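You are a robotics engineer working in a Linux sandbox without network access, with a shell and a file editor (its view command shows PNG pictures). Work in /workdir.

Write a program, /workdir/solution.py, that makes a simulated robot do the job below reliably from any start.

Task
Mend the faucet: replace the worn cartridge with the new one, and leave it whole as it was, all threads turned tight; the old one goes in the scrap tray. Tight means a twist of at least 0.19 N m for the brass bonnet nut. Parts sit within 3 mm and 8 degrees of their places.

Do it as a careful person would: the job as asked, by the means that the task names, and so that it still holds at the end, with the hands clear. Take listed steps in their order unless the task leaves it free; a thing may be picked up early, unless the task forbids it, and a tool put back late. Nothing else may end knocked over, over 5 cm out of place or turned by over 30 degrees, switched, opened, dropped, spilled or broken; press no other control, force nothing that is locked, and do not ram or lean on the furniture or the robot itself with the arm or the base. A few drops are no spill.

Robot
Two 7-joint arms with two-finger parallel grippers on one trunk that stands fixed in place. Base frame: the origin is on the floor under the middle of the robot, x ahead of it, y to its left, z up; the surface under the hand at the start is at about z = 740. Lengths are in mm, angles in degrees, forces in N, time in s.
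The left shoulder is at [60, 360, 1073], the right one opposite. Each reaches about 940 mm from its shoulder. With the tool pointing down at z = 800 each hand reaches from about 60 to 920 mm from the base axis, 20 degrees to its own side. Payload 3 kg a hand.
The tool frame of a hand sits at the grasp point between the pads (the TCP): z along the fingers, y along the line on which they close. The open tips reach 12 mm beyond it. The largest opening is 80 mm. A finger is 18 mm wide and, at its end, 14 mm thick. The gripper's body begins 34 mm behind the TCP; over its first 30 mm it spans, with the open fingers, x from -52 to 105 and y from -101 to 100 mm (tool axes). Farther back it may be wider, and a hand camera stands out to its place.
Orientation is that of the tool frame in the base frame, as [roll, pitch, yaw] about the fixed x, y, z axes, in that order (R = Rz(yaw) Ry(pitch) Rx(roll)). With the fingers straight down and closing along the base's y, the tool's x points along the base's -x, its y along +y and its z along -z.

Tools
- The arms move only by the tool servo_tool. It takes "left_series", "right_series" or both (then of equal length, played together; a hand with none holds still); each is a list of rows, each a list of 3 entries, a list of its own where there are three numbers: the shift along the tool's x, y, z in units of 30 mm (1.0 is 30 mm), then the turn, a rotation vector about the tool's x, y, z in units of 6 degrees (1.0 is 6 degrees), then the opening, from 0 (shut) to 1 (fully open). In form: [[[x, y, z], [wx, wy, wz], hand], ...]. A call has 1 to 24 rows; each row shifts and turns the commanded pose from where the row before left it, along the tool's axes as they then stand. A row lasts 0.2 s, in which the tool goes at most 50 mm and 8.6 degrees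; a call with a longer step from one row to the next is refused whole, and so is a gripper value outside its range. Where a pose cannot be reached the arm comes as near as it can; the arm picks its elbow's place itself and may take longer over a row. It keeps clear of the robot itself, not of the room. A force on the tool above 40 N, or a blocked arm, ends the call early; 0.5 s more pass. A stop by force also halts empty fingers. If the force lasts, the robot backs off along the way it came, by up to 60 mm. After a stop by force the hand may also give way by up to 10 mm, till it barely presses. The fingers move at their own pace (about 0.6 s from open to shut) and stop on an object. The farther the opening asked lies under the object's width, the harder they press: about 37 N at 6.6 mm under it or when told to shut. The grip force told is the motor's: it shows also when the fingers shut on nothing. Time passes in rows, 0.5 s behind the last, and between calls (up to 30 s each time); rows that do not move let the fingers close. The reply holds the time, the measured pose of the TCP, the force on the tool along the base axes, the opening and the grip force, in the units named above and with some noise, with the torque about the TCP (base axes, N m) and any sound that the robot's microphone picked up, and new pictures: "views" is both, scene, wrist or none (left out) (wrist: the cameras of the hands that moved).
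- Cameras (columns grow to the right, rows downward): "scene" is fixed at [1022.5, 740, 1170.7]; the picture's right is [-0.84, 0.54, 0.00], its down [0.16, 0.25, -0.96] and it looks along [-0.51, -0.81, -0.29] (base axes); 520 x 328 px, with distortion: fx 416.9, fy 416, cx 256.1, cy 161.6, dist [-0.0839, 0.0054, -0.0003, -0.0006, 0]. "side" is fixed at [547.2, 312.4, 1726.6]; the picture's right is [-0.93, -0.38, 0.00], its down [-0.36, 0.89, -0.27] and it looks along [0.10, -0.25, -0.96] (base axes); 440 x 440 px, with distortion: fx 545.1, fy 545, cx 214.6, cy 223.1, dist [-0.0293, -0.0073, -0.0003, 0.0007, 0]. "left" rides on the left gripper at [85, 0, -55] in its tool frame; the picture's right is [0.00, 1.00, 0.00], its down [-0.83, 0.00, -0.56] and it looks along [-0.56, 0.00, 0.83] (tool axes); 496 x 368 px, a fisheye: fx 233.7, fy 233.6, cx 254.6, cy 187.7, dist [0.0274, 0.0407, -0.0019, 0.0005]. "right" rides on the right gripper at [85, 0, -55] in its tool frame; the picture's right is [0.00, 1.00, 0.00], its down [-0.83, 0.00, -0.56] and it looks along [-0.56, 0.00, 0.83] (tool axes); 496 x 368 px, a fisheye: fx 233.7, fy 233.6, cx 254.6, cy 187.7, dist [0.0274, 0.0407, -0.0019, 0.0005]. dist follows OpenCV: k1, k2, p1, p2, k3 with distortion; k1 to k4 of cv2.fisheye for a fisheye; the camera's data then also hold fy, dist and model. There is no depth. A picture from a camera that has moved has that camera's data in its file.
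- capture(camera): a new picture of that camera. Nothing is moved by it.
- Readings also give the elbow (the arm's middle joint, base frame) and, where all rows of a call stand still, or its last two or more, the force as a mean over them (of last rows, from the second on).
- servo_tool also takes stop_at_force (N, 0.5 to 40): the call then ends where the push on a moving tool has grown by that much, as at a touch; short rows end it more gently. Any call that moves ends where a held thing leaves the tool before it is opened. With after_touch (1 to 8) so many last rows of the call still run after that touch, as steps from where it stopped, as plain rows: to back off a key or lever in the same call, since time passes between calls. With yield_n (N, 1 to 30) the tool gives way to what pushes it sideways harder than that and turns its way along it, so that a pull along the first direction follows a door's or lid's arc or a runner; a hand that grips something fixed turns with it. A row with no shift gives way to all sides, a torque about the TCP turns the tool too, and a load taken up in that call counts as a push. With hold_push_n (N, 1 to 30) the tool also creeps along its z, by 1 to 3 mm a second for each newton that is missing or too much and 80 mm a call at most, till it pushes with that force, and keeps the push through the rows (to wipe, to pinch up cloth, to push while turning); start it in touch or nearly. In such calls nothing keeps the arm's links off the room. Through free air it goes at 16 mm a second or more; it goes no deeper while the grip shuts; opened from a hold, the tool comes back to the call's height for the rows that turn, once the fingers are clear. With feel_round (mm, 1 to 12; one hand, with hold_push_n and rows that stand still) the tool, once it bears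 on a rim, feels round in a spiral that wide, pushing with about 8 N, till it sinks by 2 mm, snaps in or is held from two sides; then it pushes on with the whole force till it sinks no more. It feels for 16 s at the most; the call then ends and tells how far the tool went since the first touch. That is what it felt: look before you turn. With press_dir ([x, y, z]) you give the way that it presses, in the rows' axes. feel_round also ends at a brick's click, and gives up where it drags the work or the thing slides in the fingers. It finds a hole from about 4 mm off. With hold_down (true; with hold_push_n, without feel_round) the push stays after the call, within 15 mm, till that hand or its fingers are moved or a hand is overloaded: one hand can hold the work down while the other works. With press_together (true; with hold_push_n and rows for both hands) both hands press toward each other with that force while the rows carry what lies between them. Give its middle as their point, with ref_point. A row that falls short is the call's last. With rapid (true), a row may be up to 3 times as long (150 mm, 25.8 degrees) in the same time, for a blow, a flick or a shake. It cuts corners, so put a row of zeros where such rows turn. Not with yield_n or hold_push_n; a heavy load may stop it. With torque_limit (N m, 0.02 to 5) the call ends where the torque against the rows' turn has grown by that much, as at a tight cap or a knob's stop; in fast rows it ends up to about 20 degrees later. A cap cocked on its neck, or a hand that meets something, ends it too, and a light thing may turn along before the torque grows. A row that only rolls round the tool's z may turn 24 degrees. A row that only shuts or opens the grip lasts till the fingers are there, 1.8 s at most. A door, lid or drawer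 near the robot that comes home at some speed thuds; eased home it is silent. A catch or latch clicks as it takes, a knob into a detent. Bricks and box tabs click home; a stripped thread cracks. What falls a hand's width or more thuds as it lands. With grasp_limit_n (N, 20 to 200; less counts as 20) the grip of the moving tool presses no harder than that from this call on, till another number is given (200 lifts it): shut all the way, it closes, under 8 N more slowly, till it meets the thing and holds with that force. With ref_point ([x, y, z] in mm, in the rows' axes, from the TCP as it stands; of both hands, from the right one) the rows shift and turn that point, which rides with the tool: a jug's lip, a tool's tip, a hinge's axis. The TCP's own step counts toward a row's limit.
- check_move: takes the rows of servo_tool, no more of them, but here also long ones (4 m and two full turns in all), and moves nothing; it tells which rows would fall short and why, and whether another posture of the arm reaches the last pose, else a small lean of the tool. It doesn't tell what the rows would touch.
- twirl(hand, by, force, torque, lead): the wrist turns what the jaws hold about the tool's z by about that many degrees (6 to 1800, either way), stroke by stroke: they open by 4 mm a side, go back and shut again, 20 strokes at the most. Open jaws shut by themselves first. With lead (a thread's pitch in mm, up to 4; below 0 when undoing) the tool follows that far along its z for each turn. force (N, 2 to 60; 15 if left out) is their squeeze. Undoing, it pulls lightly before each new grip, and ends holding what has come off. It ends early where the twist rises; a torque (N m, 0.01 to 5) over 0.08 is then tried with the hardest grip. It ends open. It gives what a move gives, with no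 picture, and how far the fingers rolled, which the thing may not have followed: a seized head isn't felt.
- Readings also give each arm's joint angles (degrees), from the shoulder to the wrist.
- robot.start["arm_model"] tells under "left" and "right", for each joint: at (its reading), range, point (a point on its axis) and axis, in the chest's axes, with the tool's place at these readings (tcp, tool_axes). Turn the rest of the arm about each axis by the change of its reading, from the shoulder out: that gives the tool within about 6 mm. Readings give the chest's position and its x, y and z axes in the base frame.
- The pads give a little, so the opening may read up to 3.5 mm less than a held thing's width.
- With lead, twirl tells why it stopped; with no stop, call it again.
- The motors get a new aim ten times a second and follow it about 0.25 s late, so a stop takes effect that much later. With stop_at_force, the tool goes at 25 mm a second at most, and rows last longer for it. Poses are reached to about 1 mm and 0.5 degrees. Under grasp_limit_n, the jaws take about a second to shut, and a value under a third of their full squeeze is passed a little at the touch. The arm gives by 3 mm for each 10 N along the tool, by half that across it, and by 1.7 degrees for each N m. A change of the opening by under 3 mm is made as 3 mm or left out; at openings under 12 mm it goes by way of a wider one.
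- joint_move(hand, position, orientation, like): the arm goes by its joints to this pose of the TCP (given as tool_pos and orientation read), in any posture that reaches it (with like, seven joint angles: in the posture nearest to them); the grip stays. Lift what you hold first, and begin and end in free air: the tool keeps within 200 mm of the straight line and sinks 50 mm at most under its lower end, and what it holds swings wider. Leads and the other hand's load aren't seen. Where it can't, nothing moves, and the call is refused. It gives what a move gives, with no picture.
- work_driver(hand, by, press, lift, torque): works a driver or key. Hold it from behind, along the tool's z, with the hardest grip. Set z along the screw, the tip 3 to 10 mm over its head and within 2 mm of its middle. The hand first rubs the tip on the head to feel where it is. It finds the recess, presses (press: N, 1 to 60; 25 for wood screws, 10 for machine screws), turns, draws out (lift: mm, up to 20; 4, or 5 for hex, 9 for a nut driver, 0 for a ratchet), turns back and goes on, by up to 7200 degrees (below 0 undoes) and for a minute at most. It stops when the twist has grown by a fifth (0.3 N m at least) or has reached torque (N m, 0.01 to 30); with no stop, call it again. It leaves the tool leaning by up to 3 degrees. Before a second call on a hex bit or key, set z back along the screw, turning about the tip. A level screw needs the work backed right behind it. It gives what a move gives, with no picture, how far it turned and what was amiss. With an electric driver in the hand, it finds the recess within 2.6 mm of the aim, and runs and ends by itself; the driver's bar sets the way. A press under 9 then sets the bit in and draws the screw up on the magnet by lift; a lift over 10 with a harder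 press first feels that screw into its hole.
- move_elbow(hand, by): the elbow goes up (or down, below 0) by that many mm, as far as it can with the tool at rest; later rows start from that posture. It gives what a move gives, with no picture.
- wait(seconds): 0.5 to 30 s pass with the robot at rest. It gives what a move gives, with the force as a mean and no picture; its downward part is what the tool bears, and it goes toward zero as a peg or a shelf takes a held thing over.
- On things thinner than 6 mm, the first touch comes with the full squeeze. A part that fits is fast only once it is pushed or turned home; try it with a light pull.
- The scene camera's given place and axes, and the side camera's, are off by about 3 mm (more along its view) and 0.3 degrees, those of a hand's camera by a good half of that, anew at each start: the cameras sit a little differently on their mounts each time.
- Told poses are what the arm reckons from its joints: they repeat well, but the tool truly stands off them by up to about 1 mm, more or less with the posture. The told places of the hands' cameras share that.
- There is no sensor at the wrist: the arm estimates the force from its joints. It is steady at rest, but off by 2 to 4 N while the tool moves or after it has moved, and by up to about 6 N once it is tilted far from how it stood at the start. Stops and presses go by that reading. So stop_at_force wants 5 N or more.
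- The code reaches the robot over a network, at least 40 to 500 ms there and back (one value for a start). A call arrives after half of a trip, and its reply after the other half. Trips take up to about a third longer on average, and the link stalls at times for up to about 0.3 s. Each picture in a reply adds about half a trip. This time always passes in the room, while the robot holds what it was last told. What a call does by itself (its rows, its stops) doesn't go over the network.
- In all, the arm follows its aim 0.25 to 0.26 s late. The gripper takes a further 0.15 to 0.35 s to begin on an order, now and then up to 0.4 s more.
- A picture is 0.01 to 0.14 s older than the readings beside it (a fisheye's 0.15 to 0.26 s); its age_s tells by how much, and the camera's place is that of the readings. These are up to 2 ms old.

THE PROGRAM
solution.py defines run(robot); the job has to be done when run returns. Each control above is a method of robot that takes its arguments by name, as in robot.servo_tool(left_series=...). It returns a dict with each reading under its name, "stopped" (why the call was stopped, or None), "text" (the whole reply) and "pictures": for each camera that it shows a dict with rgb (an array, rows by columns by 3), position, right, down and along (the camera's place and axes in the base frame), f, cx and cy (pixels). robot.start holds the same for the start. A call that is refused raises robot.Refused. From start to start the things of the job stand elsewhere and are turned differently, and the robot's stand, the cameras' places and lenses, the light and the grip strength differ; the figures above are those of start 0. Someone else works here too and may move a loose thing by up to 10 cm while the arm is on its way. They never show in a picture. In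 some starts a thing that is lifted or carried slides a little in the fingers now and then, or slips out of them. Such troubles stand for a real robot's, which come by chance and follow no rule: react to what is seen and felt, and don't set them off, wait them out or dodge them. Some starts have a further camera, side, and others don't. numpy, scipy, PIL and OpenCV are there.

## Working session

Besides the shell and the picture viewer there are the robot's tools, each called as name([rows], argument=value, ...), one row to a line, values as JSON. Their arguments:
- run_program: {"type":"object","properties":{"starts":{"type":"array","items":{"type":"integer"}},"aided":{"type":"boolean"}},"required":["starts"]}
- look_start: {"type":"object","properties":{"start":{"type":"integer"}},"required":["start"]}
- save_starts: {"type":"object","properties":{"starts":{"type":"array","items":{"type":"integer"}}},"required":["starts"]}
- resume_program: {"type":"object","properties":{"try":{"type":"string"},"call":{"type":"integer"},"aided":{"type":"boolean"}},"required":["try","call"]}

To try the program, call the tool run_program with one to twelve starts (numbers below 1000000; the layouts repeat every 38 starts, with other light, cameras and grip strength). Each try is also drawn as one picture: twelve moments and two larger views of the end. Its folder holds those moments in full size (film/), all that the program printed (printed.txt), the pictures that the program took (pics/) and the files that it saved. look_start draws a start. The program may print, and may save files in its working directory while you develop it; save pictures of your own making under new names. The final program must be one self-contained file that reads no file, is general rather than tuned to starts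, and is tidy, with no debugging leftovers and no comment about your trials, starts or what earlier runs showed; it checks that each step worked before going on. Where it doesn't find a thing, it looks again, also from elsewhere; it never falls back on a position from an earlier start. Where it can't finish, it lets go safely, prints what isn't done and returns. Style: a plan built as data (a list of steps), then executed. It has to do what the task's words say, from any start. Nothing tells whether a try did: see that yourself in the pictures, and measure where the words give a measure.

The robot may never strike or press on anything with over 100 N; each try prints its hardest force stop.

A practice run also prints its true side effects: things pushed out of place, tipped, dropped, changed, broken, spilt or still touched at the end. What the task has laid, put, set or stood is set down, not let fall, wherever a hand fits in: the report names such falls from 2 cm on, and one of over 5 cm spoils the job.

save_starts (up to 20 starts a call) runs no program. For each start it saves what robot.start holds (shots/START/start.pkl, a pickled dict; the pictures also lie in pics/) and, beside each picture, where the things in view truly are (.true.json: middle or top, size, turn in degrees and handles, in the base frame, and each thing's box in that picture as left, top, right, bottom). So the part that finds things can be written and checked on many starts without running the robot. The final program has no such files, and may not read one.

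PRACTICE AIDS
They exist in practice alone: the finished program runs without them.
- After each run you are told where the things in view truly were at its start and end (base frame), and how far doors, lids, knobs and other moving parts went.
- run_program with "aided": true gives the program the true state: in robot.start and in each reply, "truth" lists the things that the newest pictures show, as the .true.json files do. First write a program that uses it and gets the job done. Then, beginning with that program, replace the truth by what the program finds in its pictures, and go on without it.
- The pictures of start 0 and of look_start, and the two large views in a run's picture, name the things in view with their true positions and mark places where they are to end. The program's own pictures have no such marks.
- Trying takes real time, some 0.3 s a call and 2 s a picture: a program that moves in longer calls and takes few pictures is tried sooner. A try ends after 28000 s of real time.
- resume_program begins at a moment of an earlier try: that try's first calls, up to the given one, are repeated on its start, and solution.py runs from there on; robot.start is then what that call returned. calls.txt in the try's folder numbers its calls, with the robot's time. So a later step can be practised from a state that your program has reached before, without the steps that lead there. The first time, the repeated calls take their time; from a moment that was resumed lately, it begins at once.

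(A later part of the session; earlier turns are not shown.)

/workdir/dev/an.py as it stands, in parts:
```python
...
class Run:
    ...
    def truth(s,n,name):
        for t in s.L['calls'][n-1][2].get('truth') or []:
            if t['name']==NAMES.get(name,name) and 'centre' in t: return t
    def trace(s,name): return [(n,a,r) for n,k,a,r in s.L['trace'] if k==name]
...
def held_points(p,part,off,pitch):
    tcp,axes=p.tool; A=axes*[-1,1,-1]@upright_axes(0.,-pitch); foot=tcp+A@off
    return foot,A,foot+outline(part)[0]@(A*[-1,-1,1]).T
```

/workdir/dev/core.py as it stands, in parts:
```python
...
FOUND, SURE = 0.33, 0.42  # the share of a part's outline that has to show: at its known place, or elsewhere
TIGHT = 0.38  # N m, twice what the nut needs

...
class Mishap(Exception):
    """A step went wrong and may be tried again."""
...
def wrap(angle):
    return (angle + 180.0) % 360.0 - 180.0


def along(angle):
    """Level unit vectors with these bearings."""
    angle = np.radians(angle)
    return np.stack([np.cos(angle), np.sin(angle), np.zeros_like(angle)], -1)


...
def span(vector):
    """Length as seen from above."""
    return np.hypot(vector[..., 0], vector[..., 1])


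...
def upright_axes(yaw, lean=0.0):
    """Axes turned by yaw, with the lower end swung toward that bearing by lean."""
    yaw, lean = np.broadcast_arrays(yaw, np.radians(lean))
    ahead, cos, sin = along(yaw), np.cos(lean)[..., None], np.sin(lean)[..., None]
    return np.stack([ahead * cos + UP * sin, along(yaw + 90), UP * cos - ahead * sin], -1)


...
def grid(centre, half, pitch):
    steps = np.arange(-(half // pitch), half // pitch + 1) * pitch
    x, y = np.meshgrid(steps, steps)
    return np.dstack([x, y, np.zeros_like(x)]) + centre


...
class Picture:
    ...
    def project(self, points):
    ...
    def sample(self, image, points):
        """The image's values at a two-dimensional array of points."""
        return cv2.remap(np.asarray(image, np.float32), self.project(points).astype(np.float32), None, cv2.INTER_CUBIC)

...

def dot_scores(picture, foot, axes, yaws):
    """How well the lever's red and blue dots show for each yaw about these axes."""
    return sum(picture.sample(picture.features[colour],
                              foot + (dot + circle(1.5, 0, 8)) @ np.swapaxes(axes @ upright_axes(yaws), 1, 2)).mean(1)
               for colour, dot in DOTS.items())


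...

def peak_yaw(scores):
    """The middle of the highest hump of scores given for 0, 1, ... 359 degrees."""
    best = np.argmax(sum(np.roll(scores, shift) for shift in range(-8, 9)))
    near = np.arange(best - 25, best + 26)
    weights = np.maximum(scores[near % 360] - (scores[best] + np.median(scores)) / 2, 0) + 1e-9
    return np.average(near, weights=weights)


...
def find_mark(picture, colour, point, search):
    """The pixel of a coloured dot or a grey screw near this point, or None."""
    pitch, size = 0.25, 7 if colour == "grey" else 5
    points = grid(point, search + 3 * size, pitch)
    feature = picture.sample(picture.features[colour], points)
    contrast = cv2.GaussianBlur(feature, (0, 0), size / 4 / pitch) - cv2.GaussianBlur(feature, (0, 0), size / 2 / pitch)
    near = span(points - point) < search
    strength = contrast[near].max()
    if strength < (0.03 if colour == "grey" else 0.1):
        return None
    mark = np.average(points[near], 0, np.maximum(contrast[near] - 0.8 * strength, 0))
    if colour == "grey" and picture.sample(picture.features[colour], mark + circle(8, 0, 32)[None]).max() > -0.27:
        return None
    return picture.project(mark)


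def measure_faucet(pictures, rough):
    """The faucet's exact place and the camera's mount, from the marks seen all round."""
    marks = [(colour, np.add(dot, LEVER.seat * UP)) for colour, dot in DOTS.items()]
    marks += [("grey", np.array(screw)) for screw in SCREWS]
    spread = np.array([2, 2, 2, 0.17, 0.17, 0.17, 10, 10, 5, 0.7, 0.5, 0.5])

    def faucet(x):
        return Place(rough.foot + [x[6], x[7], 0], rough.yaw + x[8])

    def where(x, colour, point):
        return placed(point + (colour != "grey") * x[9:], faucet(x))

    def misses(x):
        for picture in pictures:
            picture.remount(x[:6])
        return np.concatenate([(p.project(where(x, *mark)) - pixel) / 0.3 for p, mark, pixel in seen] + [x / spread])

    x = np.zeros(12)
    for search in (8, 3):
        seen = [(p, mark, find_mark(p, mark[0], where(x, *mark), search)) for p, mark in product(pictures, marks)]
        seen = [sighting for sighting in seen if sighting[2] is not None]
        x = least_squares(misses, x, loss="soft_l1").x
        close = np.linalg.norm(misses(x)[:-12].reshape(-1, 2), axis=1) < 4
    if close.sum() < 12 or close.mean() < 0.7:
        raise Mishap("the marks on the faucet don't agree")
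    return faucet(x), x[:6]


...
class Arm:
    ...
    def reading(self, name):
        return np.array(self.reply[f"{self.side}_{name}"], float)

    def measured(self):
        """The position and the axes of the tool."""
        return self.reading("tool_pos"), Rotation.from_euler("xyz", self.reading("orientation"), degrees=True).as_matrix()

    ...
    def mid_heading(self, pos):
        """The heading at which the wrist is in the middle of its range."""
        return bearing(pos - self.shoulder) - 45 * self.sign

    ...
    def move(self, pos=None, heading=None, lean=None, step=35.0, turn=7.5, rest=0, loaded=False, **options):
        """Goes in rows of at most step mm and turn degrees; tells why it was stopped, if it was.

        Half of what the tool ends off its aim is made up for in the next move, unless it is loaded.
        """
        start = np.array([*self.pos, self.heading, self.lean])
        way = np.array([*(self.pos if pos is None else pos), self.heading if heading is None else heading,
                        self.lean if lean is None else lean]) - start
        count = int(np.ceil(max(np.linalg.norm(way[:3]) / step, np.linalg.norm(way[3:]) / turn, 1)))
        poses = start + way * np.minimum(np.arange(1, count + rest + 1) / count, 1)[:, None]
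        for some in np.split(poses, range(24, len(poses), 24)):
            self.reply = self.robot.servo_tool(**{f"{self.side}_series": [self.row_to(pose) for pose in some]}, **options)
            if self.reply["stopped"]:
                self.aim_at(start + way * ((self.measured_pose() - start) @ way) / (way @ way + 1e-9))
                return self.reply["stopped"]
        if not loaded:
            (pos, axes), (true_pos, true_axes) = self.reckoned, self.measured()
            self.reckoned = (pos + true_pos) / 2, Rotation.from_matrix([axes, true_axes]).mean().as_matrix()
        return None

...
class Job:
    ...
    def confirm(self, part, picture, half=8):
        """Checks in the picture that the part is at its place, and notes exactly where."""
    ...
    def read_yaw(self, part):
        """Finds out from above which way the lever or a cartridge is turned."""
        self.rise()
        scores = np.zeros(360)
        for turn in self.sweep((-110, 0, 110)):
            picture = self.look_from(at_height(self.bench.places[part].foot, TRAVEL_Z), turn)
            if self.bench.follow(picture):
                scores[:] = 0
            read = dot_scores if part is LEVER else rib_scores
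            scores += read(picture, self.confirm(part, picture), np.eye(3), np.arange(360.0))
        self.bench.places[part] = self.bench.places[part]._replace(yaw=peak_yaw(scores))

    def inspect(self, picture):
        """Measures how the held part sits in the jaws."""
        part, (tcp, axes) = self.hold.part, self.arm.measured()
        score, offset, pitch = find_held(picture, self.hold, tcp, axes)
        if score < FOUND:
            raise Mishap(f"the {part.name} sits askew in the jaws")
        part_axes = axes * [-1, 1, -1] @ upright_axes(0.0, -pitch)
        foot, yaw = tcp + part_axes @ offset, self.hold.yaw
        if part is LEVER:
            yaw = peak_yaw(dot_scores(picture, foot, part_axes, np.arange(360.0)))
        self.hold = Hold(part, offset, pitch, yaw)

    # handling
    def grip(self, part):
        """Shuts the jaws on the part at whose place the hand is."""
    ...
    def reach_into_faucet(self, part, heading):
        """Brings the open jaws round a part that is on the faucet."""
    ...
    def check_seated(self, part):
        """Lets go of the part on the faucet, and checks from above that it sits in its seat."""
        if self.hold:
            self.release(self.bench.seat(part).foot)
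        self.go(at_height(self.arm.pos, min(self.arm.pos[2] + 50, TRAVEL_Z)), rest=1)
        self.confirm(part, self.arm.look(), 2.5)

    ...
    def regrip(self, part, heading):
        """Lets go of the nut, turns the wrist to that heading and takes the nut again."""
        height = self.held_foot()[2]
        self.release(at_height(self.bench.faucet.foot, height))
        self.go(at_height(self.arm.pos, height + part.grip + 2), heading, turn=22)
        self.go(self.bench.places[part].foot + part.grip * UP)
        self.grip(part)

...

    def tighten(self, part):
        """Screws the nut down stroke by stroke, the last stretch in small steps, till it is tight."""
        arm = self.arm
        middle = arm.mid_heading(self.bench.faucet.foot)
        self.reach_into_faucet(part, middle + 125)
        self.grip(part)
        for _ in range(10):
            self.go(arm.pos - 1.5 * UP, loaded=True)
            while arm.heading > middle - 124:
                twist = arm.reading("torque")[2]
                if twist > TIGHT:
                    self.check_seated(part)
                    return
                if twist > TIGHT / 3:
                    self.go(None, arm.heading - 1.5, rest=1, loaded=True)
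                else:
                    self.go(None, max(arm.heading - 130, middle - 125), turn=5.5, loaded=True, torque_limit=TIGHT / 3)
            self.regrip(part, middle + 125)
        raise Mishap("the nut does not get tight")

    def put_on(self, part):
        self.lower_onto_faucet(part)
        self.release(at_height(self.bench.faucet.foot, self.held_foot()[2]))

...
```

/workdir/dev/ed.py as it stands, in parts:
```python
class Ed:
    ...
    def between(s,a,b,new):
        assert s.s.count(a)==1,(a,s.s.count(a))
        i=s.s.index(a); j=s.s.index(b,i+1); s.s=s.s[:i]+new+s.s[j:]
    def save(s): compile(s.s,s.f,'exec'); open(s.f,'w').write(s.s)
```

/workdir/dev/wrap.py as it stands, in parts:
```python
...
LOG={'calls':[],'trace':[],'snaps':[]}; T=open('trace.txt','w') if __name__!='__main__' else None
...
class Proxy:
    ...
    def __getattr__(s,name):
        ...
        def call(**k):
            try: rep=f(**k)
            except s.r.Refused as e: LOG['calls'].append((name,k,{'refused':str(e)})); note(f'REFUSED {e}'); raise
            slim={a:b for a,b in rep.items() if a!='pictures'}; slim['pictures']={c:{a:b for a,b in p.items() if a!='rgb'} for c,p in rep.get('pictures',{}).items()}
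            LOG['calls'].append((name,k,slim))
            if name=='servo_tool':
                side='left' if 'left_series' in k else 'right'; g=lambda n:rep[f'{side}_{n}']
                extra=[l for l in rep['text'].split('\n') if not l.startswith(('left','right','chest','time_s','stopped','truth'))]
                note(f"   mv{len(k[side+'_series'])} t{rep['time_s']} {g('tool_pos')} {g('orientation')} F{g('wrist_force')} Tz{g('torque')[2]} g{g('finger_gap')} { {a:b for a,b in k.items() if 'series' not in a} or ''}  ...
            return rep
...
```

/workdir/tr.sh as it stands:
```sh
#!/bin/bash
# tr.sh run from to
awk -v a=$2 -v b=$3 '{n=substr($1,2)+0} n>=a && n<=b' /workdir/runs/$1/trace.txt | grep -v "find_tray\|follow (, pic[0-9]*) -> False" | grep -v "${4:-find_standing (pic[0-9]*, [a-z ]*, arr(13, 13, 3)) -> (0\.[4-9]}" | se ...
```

View /workdir/view/a.png

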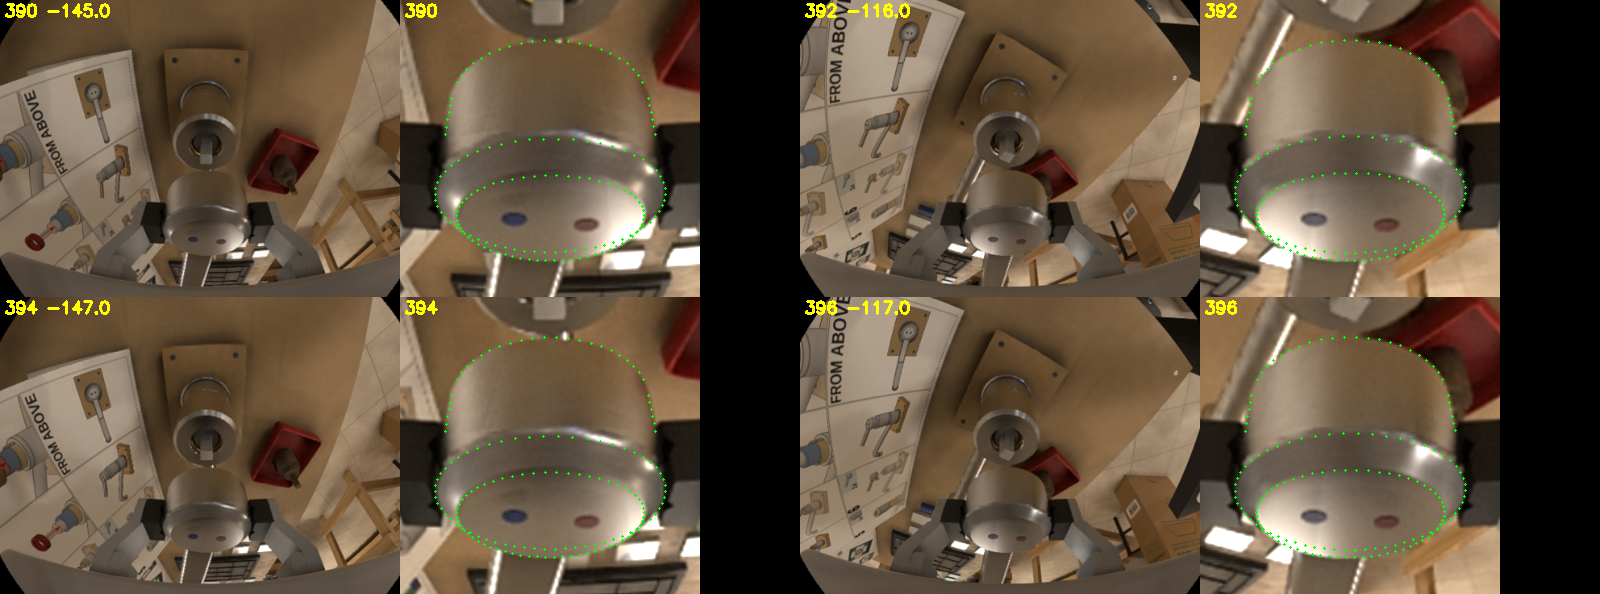

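```bash
cd /workdir; python - <<'E'
from dev.ed import Ed
e=Ed()
e.between("def dot_scores(","def peak_yaw(",'''def dot_scores(picture, foot, axes):
    """How well each whole degree of yaw fits the line between the lever's red and blue dots."""
    cap = foot + axes[:, 2] * DOTS["red"][2]
    red, blue = (find_mark(picture, colour, cap, 12) for colour in DOTS)
    if red is None or blue is None or abs(span(red - blue) - 14) > 2.5:
        return np.zeros(360)
    return along(np.arange(360.0) + 90) @ (red - blue) / 14


def rib_scores(picture, foot, axes):
    """How well the new cartridge's rib stands out of its body for each whole degree of yaw."""
    rib = np.array(list(product([-2, 0, 2], [-19.2], [2, 8, 14, 20, 24])))
    points = rib @ np.swapaxes(upright_axes(np.arange(360.0)), 1, 2)
    eye = (picture.place - foot) @ axes
    sight = (points - eye) / (points[..., 2:] - eye[2])
    beside_body = np.all([span(eye + sight * (z - eye[2])) > 18.2 for z in range(0, 40, 2)], 0)
    blue = picture.sample(picture.features["blue"], foot + points @ axes.T)
    return (np.clip(blue / 0.4, -1, 1) * beside_body).sum(1) / (beside_body.sum(1) + 1)


''')
e.rep('"""The pixel of a coloured dot or a grey screw near this point, or None."""','"""Where a coloured dot or a grey screw shows near this point and at its height, or None."""')
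e.rep("    return picture.project(mark)\n","    return mark\n")
e.rep("seen = [sighting for sighting in seen if sighting[2] is not None]","seen = [(p, mark, p.project(point)) for p, mark, point in seen if point is not None]")
e.rep("scores += read(picture, self.confirm(part, picture), np.eye(3), np.arange(360.0))","scores += read(picture, self.confirm(part, picture), np.eye(3))")
e.rep('''        foot, yaw = tcp + part_axes @ offset, self.hold.yaw
        if part is LEVER:
            yaw = peak_yaw(dot_scores(picture, foot, part_axes, np.arange(360.0)))
        self.hold = Hold(part, offset, pitch, yaw)
''','''        dots = dot_scores(picture, tcp + part_axes @ offset, part_axes) if part is LEVER else 0
        self.hold = Hold(part, offset, pitch, peak_yaw(dots) - self.arm.heading if np.any(dots) else self.hold.yaw)
''')
e.rep('''                return self.reply["stopped"]
''','''                if "stop_at_force" not in options:
                    self.reckoned = self.measured()
                return self.reply["stopped"]
''')
e.between("    def tighten(self","    def put_on(",'''    def ease_tight(self, last_heading):
        """Turns on in small steps for as long as the nut resists; tells whether it is tight."""
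        twists = []
        while self.arm.heading > last_heading and (len(twists) < 2 or np.mean(twists[-4:]) > FREE_TWIST):
            self.go(None, self.arm.heading - 1.25, rest=1, loaded=True)
            twists.append(self.arm.reading("torque")[2])
            if sum(twists[-4:]) / 4 > TIGHT or twists[-1] > 2 * TIGHT:
                return True
        return False

    def tighten(self, part):
        """Screws the nut down stroke by stroke, till it is tight."""
        arm = self.arm
        middle = arm.mid_heading(self.bench.faucet.foot)
        self.reach_into_faucet(part, middle + 125)
        self.grip(part)
        for _ in range(10):
            self.go(arm.pos - 1.5 * UP, loaded=True)
            while arm.heading > middle - 120:
                resisted = self.go(None, max(arm.heading - 130, middle - 125), turn=5.5, loaded=True, torque_limit=0.15)
                if resisted and self.ease_tight(middle - WRIST_PLAY):
                    self.check_seated(part)
                    return
            self.regrip(part, middle + 125)
        raise Mishap("the nut does not get tight")

''')
e.rep("TIGHT = 0.38  # N m, twice what the nut needs","FREE_TWIST, TIGHT = 0.09, 0.33  # N m: what a loose nut may read, and well over what a tight one needs")
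e.save()
w=Ed('dev/wrap.py'); w.rep("""replace('; the commanded pose now lies""","""replace('the torque grew by the amount asked; the commanded pose is now the measured one','torque').replace('; the commanded pose now lies""")
w.rep("{extra or ''}\")","{extra or ''}{[(t['yaw'],t['centre'][2]) for t in rep.get('truth') or [] if 'nut' in t['name']] if 'job' in LOG and LOG['job'].hold and LOG['job'].hold.part is core.NUT else ''}\")"); w.save()
E
cat > t22.py <<'E'
from dev.an import *
for r in (Run('026_start0'),Run('023_start0'),Run('022_start0')):
  for n,a,(sc,off,pitch) in r.trace('find_held'):
    part=PARTS[a[1].part.name]
    if part is not LEVER: continue
    p=r.pic(n); foot,A,P=held_points(p,part,off,pitch); t=r.truth(n,part.name); d=dot_scores(p,foot,A)
    print(n,round(d.max(),2),round(wrap(peak_yaw(d)-180-t['yaw']),1),end=' | ')
  print()
  for n,a,(sc,foot) in r.trace('find_standing'):
    if a[1].name=='lever' and sc>0.33:
        p=r.pic(n); t=r.truth(n,'lever'); d=dot_scores(p,foot,np.eye(3)); print(n,round(d.max(),2),t and d.any() and round(wrap(peak_yaw(d)-180-t['yaw']),1),end=' | ')
  print()
E
python t22.py; cat > solution.py <<'E'
import sys; sys.path.insert(0,'/workdir/dev')
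import wrap
def run(robot): wrap.run(robot,resume=('026_start0',218))
E
```

```text
390 0.98 1.0 | 392 0.0 -64.0 | 394 0.98 0.0 | 396 0.0 -63.0 | 398 0.99 1.0 | 400 0.0 -52.0 | 402 0.98 0.0 | 404 0.0 -47.0 | 406 0.0 -36.0 | 408 0.0 -65.0 | 410 0.99 0.0 | 412 0.0 -51.0 | 414 0.98 -0.0 | 416 0.0 -49.0 | 418 0.98 1.0 | 420 0.0 -50.0 | 422 0.97 -0.0 | 424 0.0 -63.0 | 426 0.99 -0.0 | 428 0.0 -52.0 | 430 0.98 0.0 | 432 0.0 -49.0 | 434 0.98 0.0 | 436 0.0 -50.0 | 438 0.99 0.0 | 
182 1.0 -0.1 | 361 0.99 -0.1 | 364 1.0 -0.0 | 381 1.0 -1.0 | 384 0.99 -0.0 | 444 1.0 -1.0 | 
34 0.0 -75.0 | 36 0.0 -75.0 | 
42 0.99 -0.0 | 51 1.0 -0.9 | 108 0.99 2.0 | 123 0.99 -1.0 | 154 1.0 -0.1 | 156 0.99 -0.1 | 158 1.0 0.0 | 161 0.99 -0.9 | 182 0.99 -0.0 | 193 1.0 -1.0 | 203 1.0 -1.0 | 
39 1.0 1.0 | 41 1.0 1.0 | 
47 1.01 -0.1 | 59 1.0 -0.1 | 107 0.0 False | 109 0.0 False | 111 1.0 -0.9 | 129 1.0 -0.1 | 158 0.99 -0.9 | 160 1.0 -1.0 | 162 0.99 0.0 | 165 1.0 0.0 | 496 1.01 -1.0 | 
```

resume_program(try="026_start0", call=218, aided=true)

```text
start 0: the program ran to its end; ended at 616 s after 99 calls; force stops 0; side effects: none; picture: runs/027_start0/film.png
truly, at the start (base frame, mm): new cartridge middle [454.0, -26.0, 777.0], turned 97.0 degrees; faucet lever middle [644.0, -35.0, 879.0], turned -135.0 degrees; chrome dome middle [619.0, -60.0, 834.0], turned -135.0 degrees; scrap tray top [601.0, 104.0, 744.0], turned -153.0 degrees; scrap tray middle [601.0, 104.0, 752.0], turned -153.0 degrees; faucet leaflet middle [849.0, -96.0, 873.0], turned -134.0 degrees; blue liner tile middle [745.0, 250.0, 748.0], turned -45.0 degrees; green tile middle [764.0, 320.0, 745.0], turned -135.0 degrees
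truly, at the end (base frame, mm): new cartridge middle [620.0, -61.0, 839.0], turned -135.0 degrees; faucet lever middle [644.0, -35.0, 879.0], turned -135.0 degrees; brass bonnet nut middle [619.0, -60.0, 833.0], turned -136.0 degrees; chrome dome middle [619.0, -60.0, 834.0], turned -135.0 degrees; worn cartridge middle [604.0, 104.0, 781.0], turned -100.0 degrees; scrap tray top [601.0, 104.0, 744.0], turned -153.0 degrees; faucet leaflet middle [849.0, -96.0, 873.0], turned -134.0 degrees; scrap tray middle [601.0, 104.0, 752.0], turned -153.0 degrees; blue liner tile middle [841.0, 155.0, 748.0], turned -45.0 degrees
[317] The faucet is mended.
```

```bash
cd /workdir; ./tr.sh 027_start0 245 320; cat > t23.py <<'E'
from dev.an import *
r=Run('026_start0')
for n,a,(sc,off,pitch) in r.trace('find_held')[2:6]:
    p=r.pic(n); foot,A,P=held_points(p,LEVER,off,pitch); cap=foot+A[:,2]*28.1
    for c in DOTS:
        pts=grid(cap,27,0.25); f=p.sample(p.features[c],pts); con=cv2.GaussianBlur(f,(0,0),5)-cv2.GaussianBlur(f,(0,0),10); near=span(pts-cap)<12
        print(n,c,con[near].max().round(3),(pts[near][con[near].argmax()]-cap)@A)
E
python t23.py
```

```text
[245]    mv1 t480.6 [618.4, -60.3, 847.8] [179.8, -0.1, 18.1] F[0.0, -1.3, 2.8] Tz0.04 g48.1   [(76.0, 835.0)]
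[246]    mv24 t486.8 [618.3, -60.4, 847.3] [179.8, -0.2, -87.3] F[1.1, 1.6, 1.1] Tz0.11 g48.1 {'tl': 0.15} STOP row 21 : torque [(-30.0, 835.0)]
[247]    mv2 t488.0 [618.3, -60.4, 847.3] [179.8, -0.1, -89.0] F[0.9, 0.1, 5.0] Tz0.04 g48.1   [(-31.0, 835.0)]
[248]    mv2 t489.1 [618.3, -60.4, 847.3] [179.8, -0.1, -90.0] F[-0.4, -0.4, 4.4] Tz0.05 g48.1   [(-32.0, 835.0)]
[249]    mv24 t495.1 [618.3, -60.1, 846.9] [179.9, -0.1, 139.7] F[1.4, 0.4, 2.0] Tz-0.03 g48.1 {'tl': 0.15}  [(-162.0, 834.0)]
[250]    mv3 t496.9 [618.3, -60.2, 846.9] [179.9, -0.1, 128.0] F[0.8, -0.4, 4.1] Tz0.02 g48.1 {'tl': 0.15}  [(-174.0, 834.0)]
[250] > release (, [618.24 -60.15 814.9 ])
[251]    mv1 t498.3 [618.2, -60.2, 845.5] [179.9, -0.1, 128.0] F[0.8, 0.4, 2.5] Tz0.05 g64.2   
[252]    mv12 t501.5 [618.2, -59.7, 849.2] [179.9, 0.0, 18.0] F[0.5, 1.0, 0.7] Tz0.07 g64.2   
[253]    mv1 t502.5 [618.1, -60.1, 846.9] [-180.0, 0.0, 17.8] F[0.6, 0.5, 0.1] Tz0.05 g64.2   
[253] > grip (, nut)
[254]    mv1 t504.4 [618.2, -60.2, 847.1] [179.9, 0.0, 17.8] F[0.3, 0.4, -0.2] Tz0.05 g49.2   
[255]    mv1 t505.4 [618.2, -60.2, 847.1] [179.9, 0.0, 18.2] F[0.0, -0.4, 4.5] Tz0.04 g49.2   [(-174.0, 834.0)]
[256]    mv24 t511.8 [618.4, -60.1, 846.6] [179.9, -0.1, -112.2] F[0.1, 1.1, 3.4] Tz0.1 g49.2 {'tl': 0.15}  [(56.0, 834.0)]
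[257]    mv22 t517.0 [618.5, -60.3, 846.0] [179.9, -0.1, 128.0] F[2.1, 0.4, 3.4] Tz0.07 g49.2 {'tl': 0.15}  [(-64.0, 833.0)]
[257] > release (, [618.24 -60.15 814.  ])
[258]    mv1 t518.5 [618.3, -60.6, 844.9] [180.0, -0.1, 128.0] F[2.0, 0.3, 0.8] Tz0.1 g63.2   
[259]    mv12 t521.6 [618.5, -60.6, 848.4] [179.9, -0.1, 18.3] F[2.3, 1.5, 0.2] Tz0.02 g63.2   
[260]    mv1 t522.6 [617.9, -60.1, 845.9] [179.9, -0.1, 18.2] F[1.5, 0.5, 1.0] Tz0.14 g63.2   
[260] > grip (, nut)
[261]    mv1 t524.6 [617.9, -60.3, 845.8] [179.9, -0.1, 18.2] F[-0.4, -1.5, 1.6] Tz0.17 g49.0   
[262]    mv1 t525.6 [617.9, -60.3, 845.8] [179.9, -0.1, 18.2] F[-1.4, -2.0, 3.7] Tz0.16 g49.0   [(-64.0, 833.0)]
[263]    mv24 t529.1 [618.1, -59.8, 845.5] [179.9, -0.1, -50.1] F[1.2, 0.5, 0.7] Tz-0.18 g49.0 {'tl': 0.15} STOP row 14 : torque [(-133.0, 833.0)]
[264]    mv2 t530.3 [618.1, -59.8, 845.5] [179.9, -0.1, -50.2] F[0.8, -0.1, 2.5] Tz0.25 g49.0   [(-133.0, 833.0)]
[265]    mv2 t531.5 [618.1, -59.8, 845.5] [179.9, -0.1, -51.5] F[0.6, -0.1, 2.7] Tz0.45 g49.0   [(-134.0, 833.0)]
[266]    mv2 t532.7 [618.1, -59.8, 845.5] [179.9, -0.1, -52.7] F[2.0, -0.6, 2.5] Tz0.43 g49.0   [(-135.0, 833.0)]
[267]    mv2 t533.8 [618.1, -59.8, 845.5] [179.9, -0.1, -54.0] F[2.6, -0.7, 3.8] Tz0.46 g49.0   [(-136.0, 833.0)]
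[267] > check_seated (, nut)
[267] > release (, [618.24 -60.15 812.  ])
[268]    mv1 t535.2 [618.1, -59.7, 844.3] [179.9, -0.1, -54.5] F[2.8, 0.3, 1.8] Tz0.08 g63.9   
[269]    mv3 t536.6 [618.5, -60.4, 894.4] [179.9, -0.1, -54.5] F[0.8, 1.7, -0.7] Tz0.0 g63.9   
[270] find_standing (pic270, nut) -> (0.62, [618.4  -60.19 812.  ])
[270] STEP push the dome back on
[270] > lower_onto_faucet (, dome)
[270] > take (, dome)
[271]    mv2 t538.3 [618.4, -60.1, 934.7] [179.8, -0.1, -54.5] F[1.2, 0.7, -0.3] Tz-0.13 g78.0   
[271] best_pose (, dome, 15) -> ([ 546.68 -156.35  778.  ], 14.78, 8.00)
[272]    mv16 t542.2 [525.1, -162.0, 934.7] [179.8, 8.1, -165.5] F[1.2, 2.0, -0.3] Tz-0.07 g78.0   
[274]    mv3 t544.3 [537.1, -159.3, 846.8] [179.8, 8.1, -165.4] F[1.2, -0.5, 0.9] Tz0.02 g78.0   
[275]    mv9 t546.9 [541.5, -157.3, 813.6] [-180.0, 7.9, -165.0] F[1.1, -0.7, 1.1] Tz0.08 g78.0 {'saf': 7}  
[276] find_standing (pic276, worn cartridge) -> (0.31, [602.61 102.7  744.  ])
[276] find_standing (pic276, worn cartridge) -> (0.31, [602.53 102.6  744.  ])
[277]    mv1 t548.8 [541.4, -157.3, 813.7] [-180.0, 7.9, -165.0] F[1.1, -0.6, 0.9] Tz0.09 g78.0   
[278]    mv10 t551.5 [545.8, -156.6, 778.2] [-180.0, 7.9, -165.0] F[0.4, 0.4, 0.1] Tz-0.07 g78.0 {'saf': 7}  
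[278] > grip (, dome)
[279]    mv1 t553.5 [545.8, -156.7, 778.2] [-180.0, 7.9, -165.0] F[0.5, 0.6, -0.1] Tz-0.05 g55.9   
[280]    mv5 t555.3 [524.7, -161.9, 935.5] [-179.9, 7.9, -165.0] F[1.9, -0.1, -0.5] Tz0.05 g55.9   
[281]    mv9 t557.8 [617.8, -59.7, 934.7] [-179.9, 8.0, -105.4] F[0.8, 0.8, -1.0] Tz-0.09 g55.9   
[282] find_held (pic282, Hold(dome,[ -0.  -0. -38.],p8.0,y-30.0), [617.8 -59.7 934.7]) -> (0.57, [  0.14   0.07 -38.41], 7.63) 0.8s
[282] Hold(dome,[  0.14   0.07 -38.41],p7.6,y-30.0)
[283]    mv1 t560.0 [618.7, -60.3, 934.9] [179.9, 7.6, -105.1] F[2.2, 1.5, 0.3] Tz-0.05 g55.9   
[284]    mv10 t562.8 [618.2, -59.7, 897.1] [180.0, 7.7, -105.1] F[1.3, 0.8, 0.4] Tz0.07 g55.9 {'saf': 7}  
[285]    mv1 t563.9 [617.8, -59.9, 895.5] [180.0, 7.7, -105.1] F[1.0, 1.7, 0.8] Tz0.06 g55.9   
[286]    mv22 t569.1 [618.8, -60.0, 849.5] [180.0, 7.7, -105.1] F[1.3, 0.8, 1.1] Tz0.05 g55.9 {'saf': 7} STOP row 22 : force 
[287]    mv18 t572.3 [618.2, -60.4, 848.1] [-180.0, 7.9, -105.1] F[0.7, 0.8, 1.8] Tz0.07 g55.9 {'saf': 26} STOP row 12 : force ['heard: snap']
[287] > check_seated (, dome)
[287] > release (, [618.24 -60.15 810.  ])
[288]    mv1 t573.7 [618.2, -60.3, 848.1] [179.8, 7.5, -105.2] F[1.5, 0.8, 0.5] Tz0.11 g70.8   
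[289]    mv3 t575.1 [618.6, -60.0, 898.0] [180.0, 7.6, -105.2] F[1.3, 1.2, -1.0] Tz-0.09 g70.8   
[290] find_standing (pic290, dome) -> (0.52, [618.36 -60.48 810.  ])
[290] STEP push the lever back on
[290] > lower_onto_faucet (, lever)
[290] > take (, lever)
[291]    mv2 t576.8 [618.6, -60.1, 934.6] [179.9, 7.6, -105.2] F[2.1, 0.7, 0.2] Tz0.02 g67.9   
[291] best_pose (, lever, 15) -> ([ 486.74 -119.74  761.  ], 84.77, 0.00)
[292]    mv6 t578.8 [486.6, -119.3, 934.9] [-179.9, -0.2, -95.5] F[2.7, 1.5, 0.4] Tz-0.02 g67.9   
[293] find_standing (pic293, worn cartridge) -> (0.36, [602.46 102.64 744.  ])
[294]    mv3 t580.8 [486.6, -119.7, 846.5] [-179.8, 0.1, -95.0] F[2.3, -0.1, 0.6] Tz0.04 g67.9   
[295]    mv10 t583.6 [487.2, -119.7, 808.0] [-179.8, 0.1, -95.0] F[1.2, 2.1, 0.3] Tz-0.02 g67.9 {'saf': 7}  
[297]    mv1 t585.2 [485.6, -119.8, 808.1] [-179.8, 0.1, -95.0] F[2.2, 1.1, 0.6] Tz-0.03 g67.9   
[298]    mv12 t588.4 [487.1, -120.0, 761.2] [-180.0, -0.3, -95.5] F[2.0, 1.3, 0.3] Tz0.08 g67.9 {'saf': 7}  
[298] > grip (, lever)
[299]    mv1 t590.2 [486.9, -120.1, 761.3] [179.9, -0.3, -95.5] F[1.9, 1.6, 0.5] Tz0.07 g45.3   
[300]    mv5 t592.1 [485.9, -120.0, 934.6] [179.8, -0.4, -95.5] F[2.2, 0.3, -1.3] Tz0.01 g45.3   
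[301]    mv7 t594.2 [618.2, -60.0, 934.9] [179.7, 0.0, -135.0] F[-0.2, 0.4, -1.5] Tz0.0 g45.3   
[302] find_held (pic302, Hold(lever,[ -0.  -0. -21.],p0.0,y-0.0), [618.2 -60.  934.9]) -> (0.44, [ -0.07   0.1  -21.06], -0.69) 0.6s
[302] peak_yaw (arr(360,)) -> 34.99
[302] Hold(lever,[ -0.07   0.1  -21.06],p-0.7,y-9.8)
[302] > take (, lever)
[303]    mv3 t596.6 [619.0, -60.6, 935.4] [-179.9, -0.6, -125.9] F[2.6, 1.1, -1.9] Tz-0.04 g45.3   
[304] find_held (pic304, Hold(lever,[ -0.07   0.1  -21.06],p-0.7,y-9.8), [619.  -60.6 935.4]) -> (0.44, [ -0.01   0.74 -20.83], 1.45) 0.5s
[304] Hold(lever,[ -0.01   0.74 -20.83],p1.4,y-9.8)
[305]    mv1 t598.5 [618.8, -60.3, 935.7] [-180.0, 1.3, -125.4] F[1.1, 1.3, -1.4] Tz-0.04 g45.3   
[306]    mv9 t601.0 [619.0, -60.3, 900.5] [-180.0, 1.3, -125.4] F[0.7, 1.6, 0.8] Tz-0.05 g45.3 {'saf': 7}  
[307]    mv1 t602.0 [618.9, -60.2, 899.2] [-180.0, 1.3, -125.4] F[1.6, 1.8, 0.2] Tz-0.04 g45.3   
[308]    mv10 t603.9 [619.1, -60.4, 894.3] [179.9, 1.8, -125.4] F[1.7, 1.4, 0.5] Tz-0.01 g45.3 {'saf': 7} STOP row 5 : force 
[309]    mv1 t604.9 [619.1, -60.4, 898.2] [180.0, 1.8, -125.4] F[2.0, 0.8, 0.1] Tz-0.09 g45.3   
[310]    mv1 t605.9 [619.1, -60.3, 900.0] [180.0, 1.2, -125.4] F[3.5, 1.2, -0.8] Tz-0.08 g45.3   
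[311]    mv10 t608.5 [619.0, -60.5, 882.1] [179.9, 1.7, -125.4] F[0.0, 1.3, 0.3] Tz0.15 g45.3 {'saf': 7} STOP row 9 : force 
[312]    mv10 t610.6 [618.9, -60.4, 882.1] [179.9, 1.7, -125.4] F[0.2, 1.0, 0.4] Tz0.13 g45.3 {'saf': 12} STOP row 7 : force 
[312] > check_seated (, lever)
[312] > release (, [618.24 -60.15 861.  ])
[313]    mv1 t611.8 [618.9, -60.4, 882.1] [179.9, 1.7, -125.4] F[0.7, 1.0, 0.5] Tz0.13 g60.3   
[314]    mv3 t613.2 [618.7, -61.2, 932.0] [179.9, 1.7, -125.5] F[0.3, 0.8, -0.9] Tz-0.05 g60.3   
[315] find_standing (pic315, lever) -> (0.48, [618.87 -59.37 861.  ])
[315] STEP take the hand away
[316]    mv1 t614.7 [618.7, -61.1, 935.2] [179.9, 1.7, -125.4] F[1.8, 0.8, -1.1] Tz-0.09 g60.3   
[317]    mv4 t616.3 [618.7, -61.2, 1050.3] [180.0, 1.3, -125.4] F[1.9, 0.9, -1.2] Tz-0.02 g60.3   
[317] PRINT The faucet is mended.
370 red 0.006 [10.86 -2.73 -0.15]
370 blue 0.02 [ 3.63 11.36 -0.03]
390 red 0.105 [-0.    6.72  0.01]
390 blue 0.276 [-2.12 -6.72 -0.07]
392 red 0.12 [ 0.59  6.94 -0.02]
392 blue 0.084 [-1.93 -6.81  0.04]
394 red 0.109 [ 0.1   6.73 -0.02]
394 blue 0.292 [-2.22 -6.81 -0.03]
```

View /workdir/runs/027_start0/film.png

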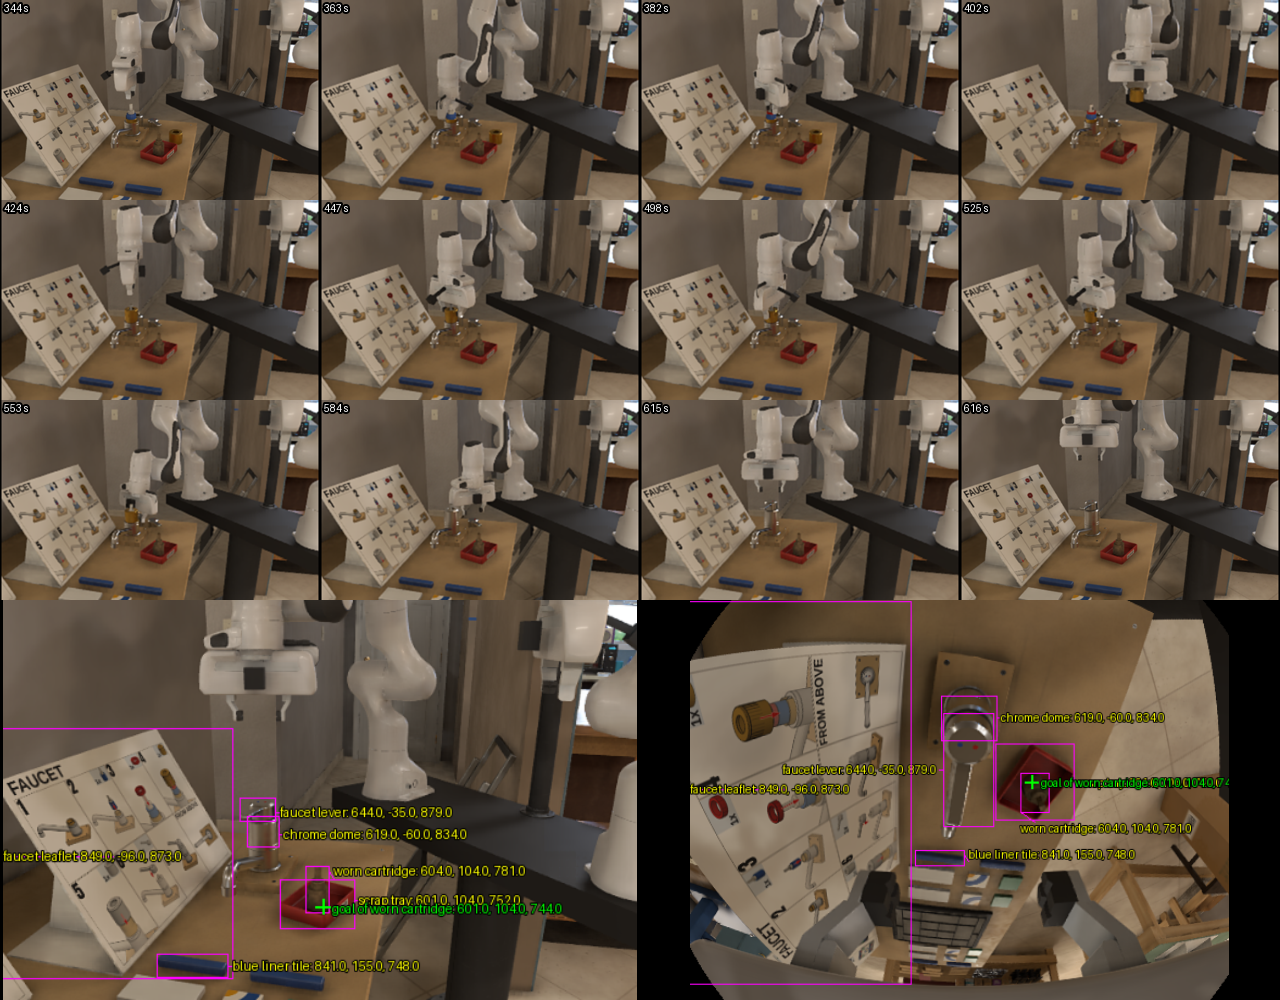

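```bash
cd /workdir; ls; cat solution.py; wc -l dev/core.py; cat dev/wrap.py
```

```text
__pycache__
cal0.npy
cam.py
crops.py
dev
layouts.py
lib.py
mont.py
pics
runs
shots
solution.py
start0
t1.py
t10.py
t11.py
t12.py
t13.py
t14.py
t15.py
t16.py
t17.py
t18.py
t19.py
t2.py
t20.py
t21.py
t22.py
t23.py
t3.py
t4.py
t5.py
t6.py
t7.py
t8.py
t9.py
tools_dump.py
tr.sh
view
import sys; sys.path.insert(0,'/workdir/dev')
import wrap
def run(robot): wrap.run(robot,resume=('026_start0',218))
1100 dev/core.py
"""Development wrapper: records calls and traces the core."""
import sys,pickle,time,traceback,functools,copy,glob
sys.path.insert(0,'/workdir/dev')
import numpy as np, core
np.set_printoptions(precision=2,suppress=True,linewidth=220)
LOG={'calls':[],'trace':[],'snaps':[]}; T=open('trace.txt','w') if __name__!='__main__' else None
def short(x):
    if isinstance(x,core.Part): return x.name
    if isinstance(x,core.Hold): return f'Hold({x.part.name},{x.offset},p{x.pitch:.1f},y{x.yaw:.1f})'
    if isinstance(x,core.Picture): return f'pic{getattr(x,"n","")}'
    if isinstance(x,(core.Job,core.Bench,core.Arm)) or callable(x): return ''
    if isinstance(x,np.ndarray): return str(x) if x.size<7 else f'arr{x.shape}'
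    if isinstance(x,(float,np.floating)): return f'{x:.2f}'
    if isinstance(x,(tuple,list)): return '('+', '.join(map(short,x))+')'
    return str(x)
def note(s): T.write(f'[{len(LOG["calls"])}] {s}\n'); T.flush()
class Proxy:
    def __init__(s,robot): s.r=robot; s.Refused=robot.Refused; s.start=robot.start; LOG['start']=robot.start
    def __getattr__(s,name):
        f=getattr(s.r,name)
        def call(**k):
            try: rep=f(**k)
            except s.r.Refused as e: LOG['calls'].append((name,k,{'refused':str(e)})); note(f'REFUSED {e}'); raise
            slim={a:b for a,b in rep.items() if a!='pictures'}; slim['pictures']={c:{a:b for a,b in p.items() if a!='rgb'} for c,p in rep.get('pictures',{}).items()}
            LOG['calls'].append((name,k,slim))
            if name=='servo_tool':
                side='left' if 'left_series' in k else 'right'; g=lambda n:rep[f'{side}_{n}']
                extra=[l for l in rep['text'].split('\n') if not l.startswith(('left','right','chest','time_s','stopped','truth'))]
                note(f"   mv{len(k[side+'_series'])} t{rep['time_s']} {g('tool_pos')} {g('orientation')} F{g('wrist_force')} Tz{g('torque')[2]} g{g('finger_gap')} { {a:b for a,b in k.items() if 'series' not in a} or ''} {'STOP '+rep['stopped'].replace('the force on the tool changed by as much as was asked','force').replace('the torque grew by the amount asked; the commanded pose is now the measured one','torque').replace('; the commanded pose now lies on the row'+chr(39)+'s line, as far along as the tool got','')[:200] if rep['stopped'] else ''} {extra or ''}{[(t['yaw'],t['centre'][2]) for t in rep.get('truth') or [] if 'nut' in t['name']] if 'job' in LOG and LOG['job'].hold and LOG['job'].hold.part is core.NUT else ''}")
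            return rep
        return call
def traced(owner,name,before=False):
    if not hasattr(owner,name): return
    f=getattr(owner,name)
    @functools.wraps(f)
    def g(*a,**k):
        if before: note(f'> {name} {short(a)}')
        t=time.process_time(); r=f(*a,**k); dt=time.process_time()-t
        if not before: note(f'{name} {short(a)} -> {short(r)}'+(f' {dt:.1f}s' if dt>0.5 else '')); LOG['trace'].append((len(LOG['calls']),name,[getattr(x,'n',x) if isinstance(x,core.Picture) else x for x in a if isinstance(x,(core.Part,core.Hold,core.Picture))],r))
        return r
    setattr(owner,name,g)
def snapshot(job,words):
    if not job.bench: return
    key=lambda d:{(k.name if isinstance(k,core.Part) else k):v for k,v in d.items()}
    bench={k:v for k,v in vars(job.bench).items() if k!='arm'}; bench['places']=key(bench['places'])
    arm={k:v for k,v in vars(job.arm).items() if k not in('robot',)}; arm['reply']={k:v for k,v in arm['reply'].items() if k!='pictures'}
    LOG['snaps'].append((len(LOG['calls']),words,copy.deepcopy(dict(bench=bench,arm=arm,hold=job.hold and (job.hold.part.name,*job.hold[1:]),missing=[p.name for p in job.missing]))))
def restore(robot,run,call):
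    L=pickle.load(open(glob.glob(f'/workdir/runs/{run}/log.pkl')[0],'rb')); n,words,S=[s for s in L['snaps'] if s[0]==call][0]
    LOG['calls']+=L['calls'][:call]; LOG['base']=(run,call)
    P={p.name:p for p in vars(core).values() if isinstance(p,core.Part)}
    arm=core.Arm.__new__(core.Arm); vars(arm).update(S['arm'],robot=robot)
    bench=core.Bench.__new__(core.Bench); vars(bench).update(S['bench'],arm=arm); bench.places={P[k]:v for k,v in bench.places.items()}; vars(bench).setdefault('failed',[])
    return dict(arm=arm,bench=bench,hold=S['hold'] and core.Hold(P[S['hold'][0]],*S['hold'][1:]),missing={P[k] for k in S['missing']}),words
def install():
    look=core.Arm.look
    def look2(self): p=look(self); p.n=len(LOG['calls']); LOG.setdefault('mount',{})[p.n]=(self.side,self.mount.copy(),self.measured()); LOG['calls'][-1][2]['pictures'][self.side]['position']=p.told[0]; return p
    core.Arm.look=look2
    for n in ('find_standing','find_held','find_tray','find_faucet','measure_faucet','find_leaflet','peak_yaw','find_lying'): traced(core,n)
    for n in ('best_pose','follow'): traced(core.Bench,n)
    for n in ('take','set_down','grip','release','search','read_yaw','lower_onto_faucet','check_seated','stand_up'): traced(core.Job,n,True)
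    ins=core.Job.inspect
    def ins2(self,*a): r=ins(self,*a); note(short(self.hold)); return r
    core.Job.inspect=ins2
    def pr(*a): s=' '.join(map(str,a)); note('PRINT '+s); print(f'[{len(LOG["calls"])}]',s[:200])
    core.print=pr
def run(robot,steps=None,extra=None,resume=None):
    install(); proxy=Proxy(robot); first=0; init=core.Job.__init__
    if resume:
        state,words=restore(proxy,*resume); first=[w for w,*_ in core.PLAN].index(words)
        def init(self,r): vars(self).update(state)
    def init2(self,r): init(self,r); LOG['job']=self
    core.Job.__init__=init2
    def mark(words,step):
        def g(job,*a): note('STEP '+words); snapshot(job,words); return step(job,*a)
        return g
    core.PLAN[:]=[(w,mark(w,s),*p) for w,s,*p in core.PLAN[first:steps]+(extra or [])]
    try: core.run(proxy)
    except Exception: note(traceback.format_exc()); print(traceback.format_exc()[-600:])
    finally:
        j=LOG.pop('job',None)
        if j and j.bench: LOG['bench']={k:v for k,v in vars(j.bench).items() if k!='arm'}; LOG['side']=j.arm.side
        pickle.dump(LOG,open('log.pkl','wb'))
```

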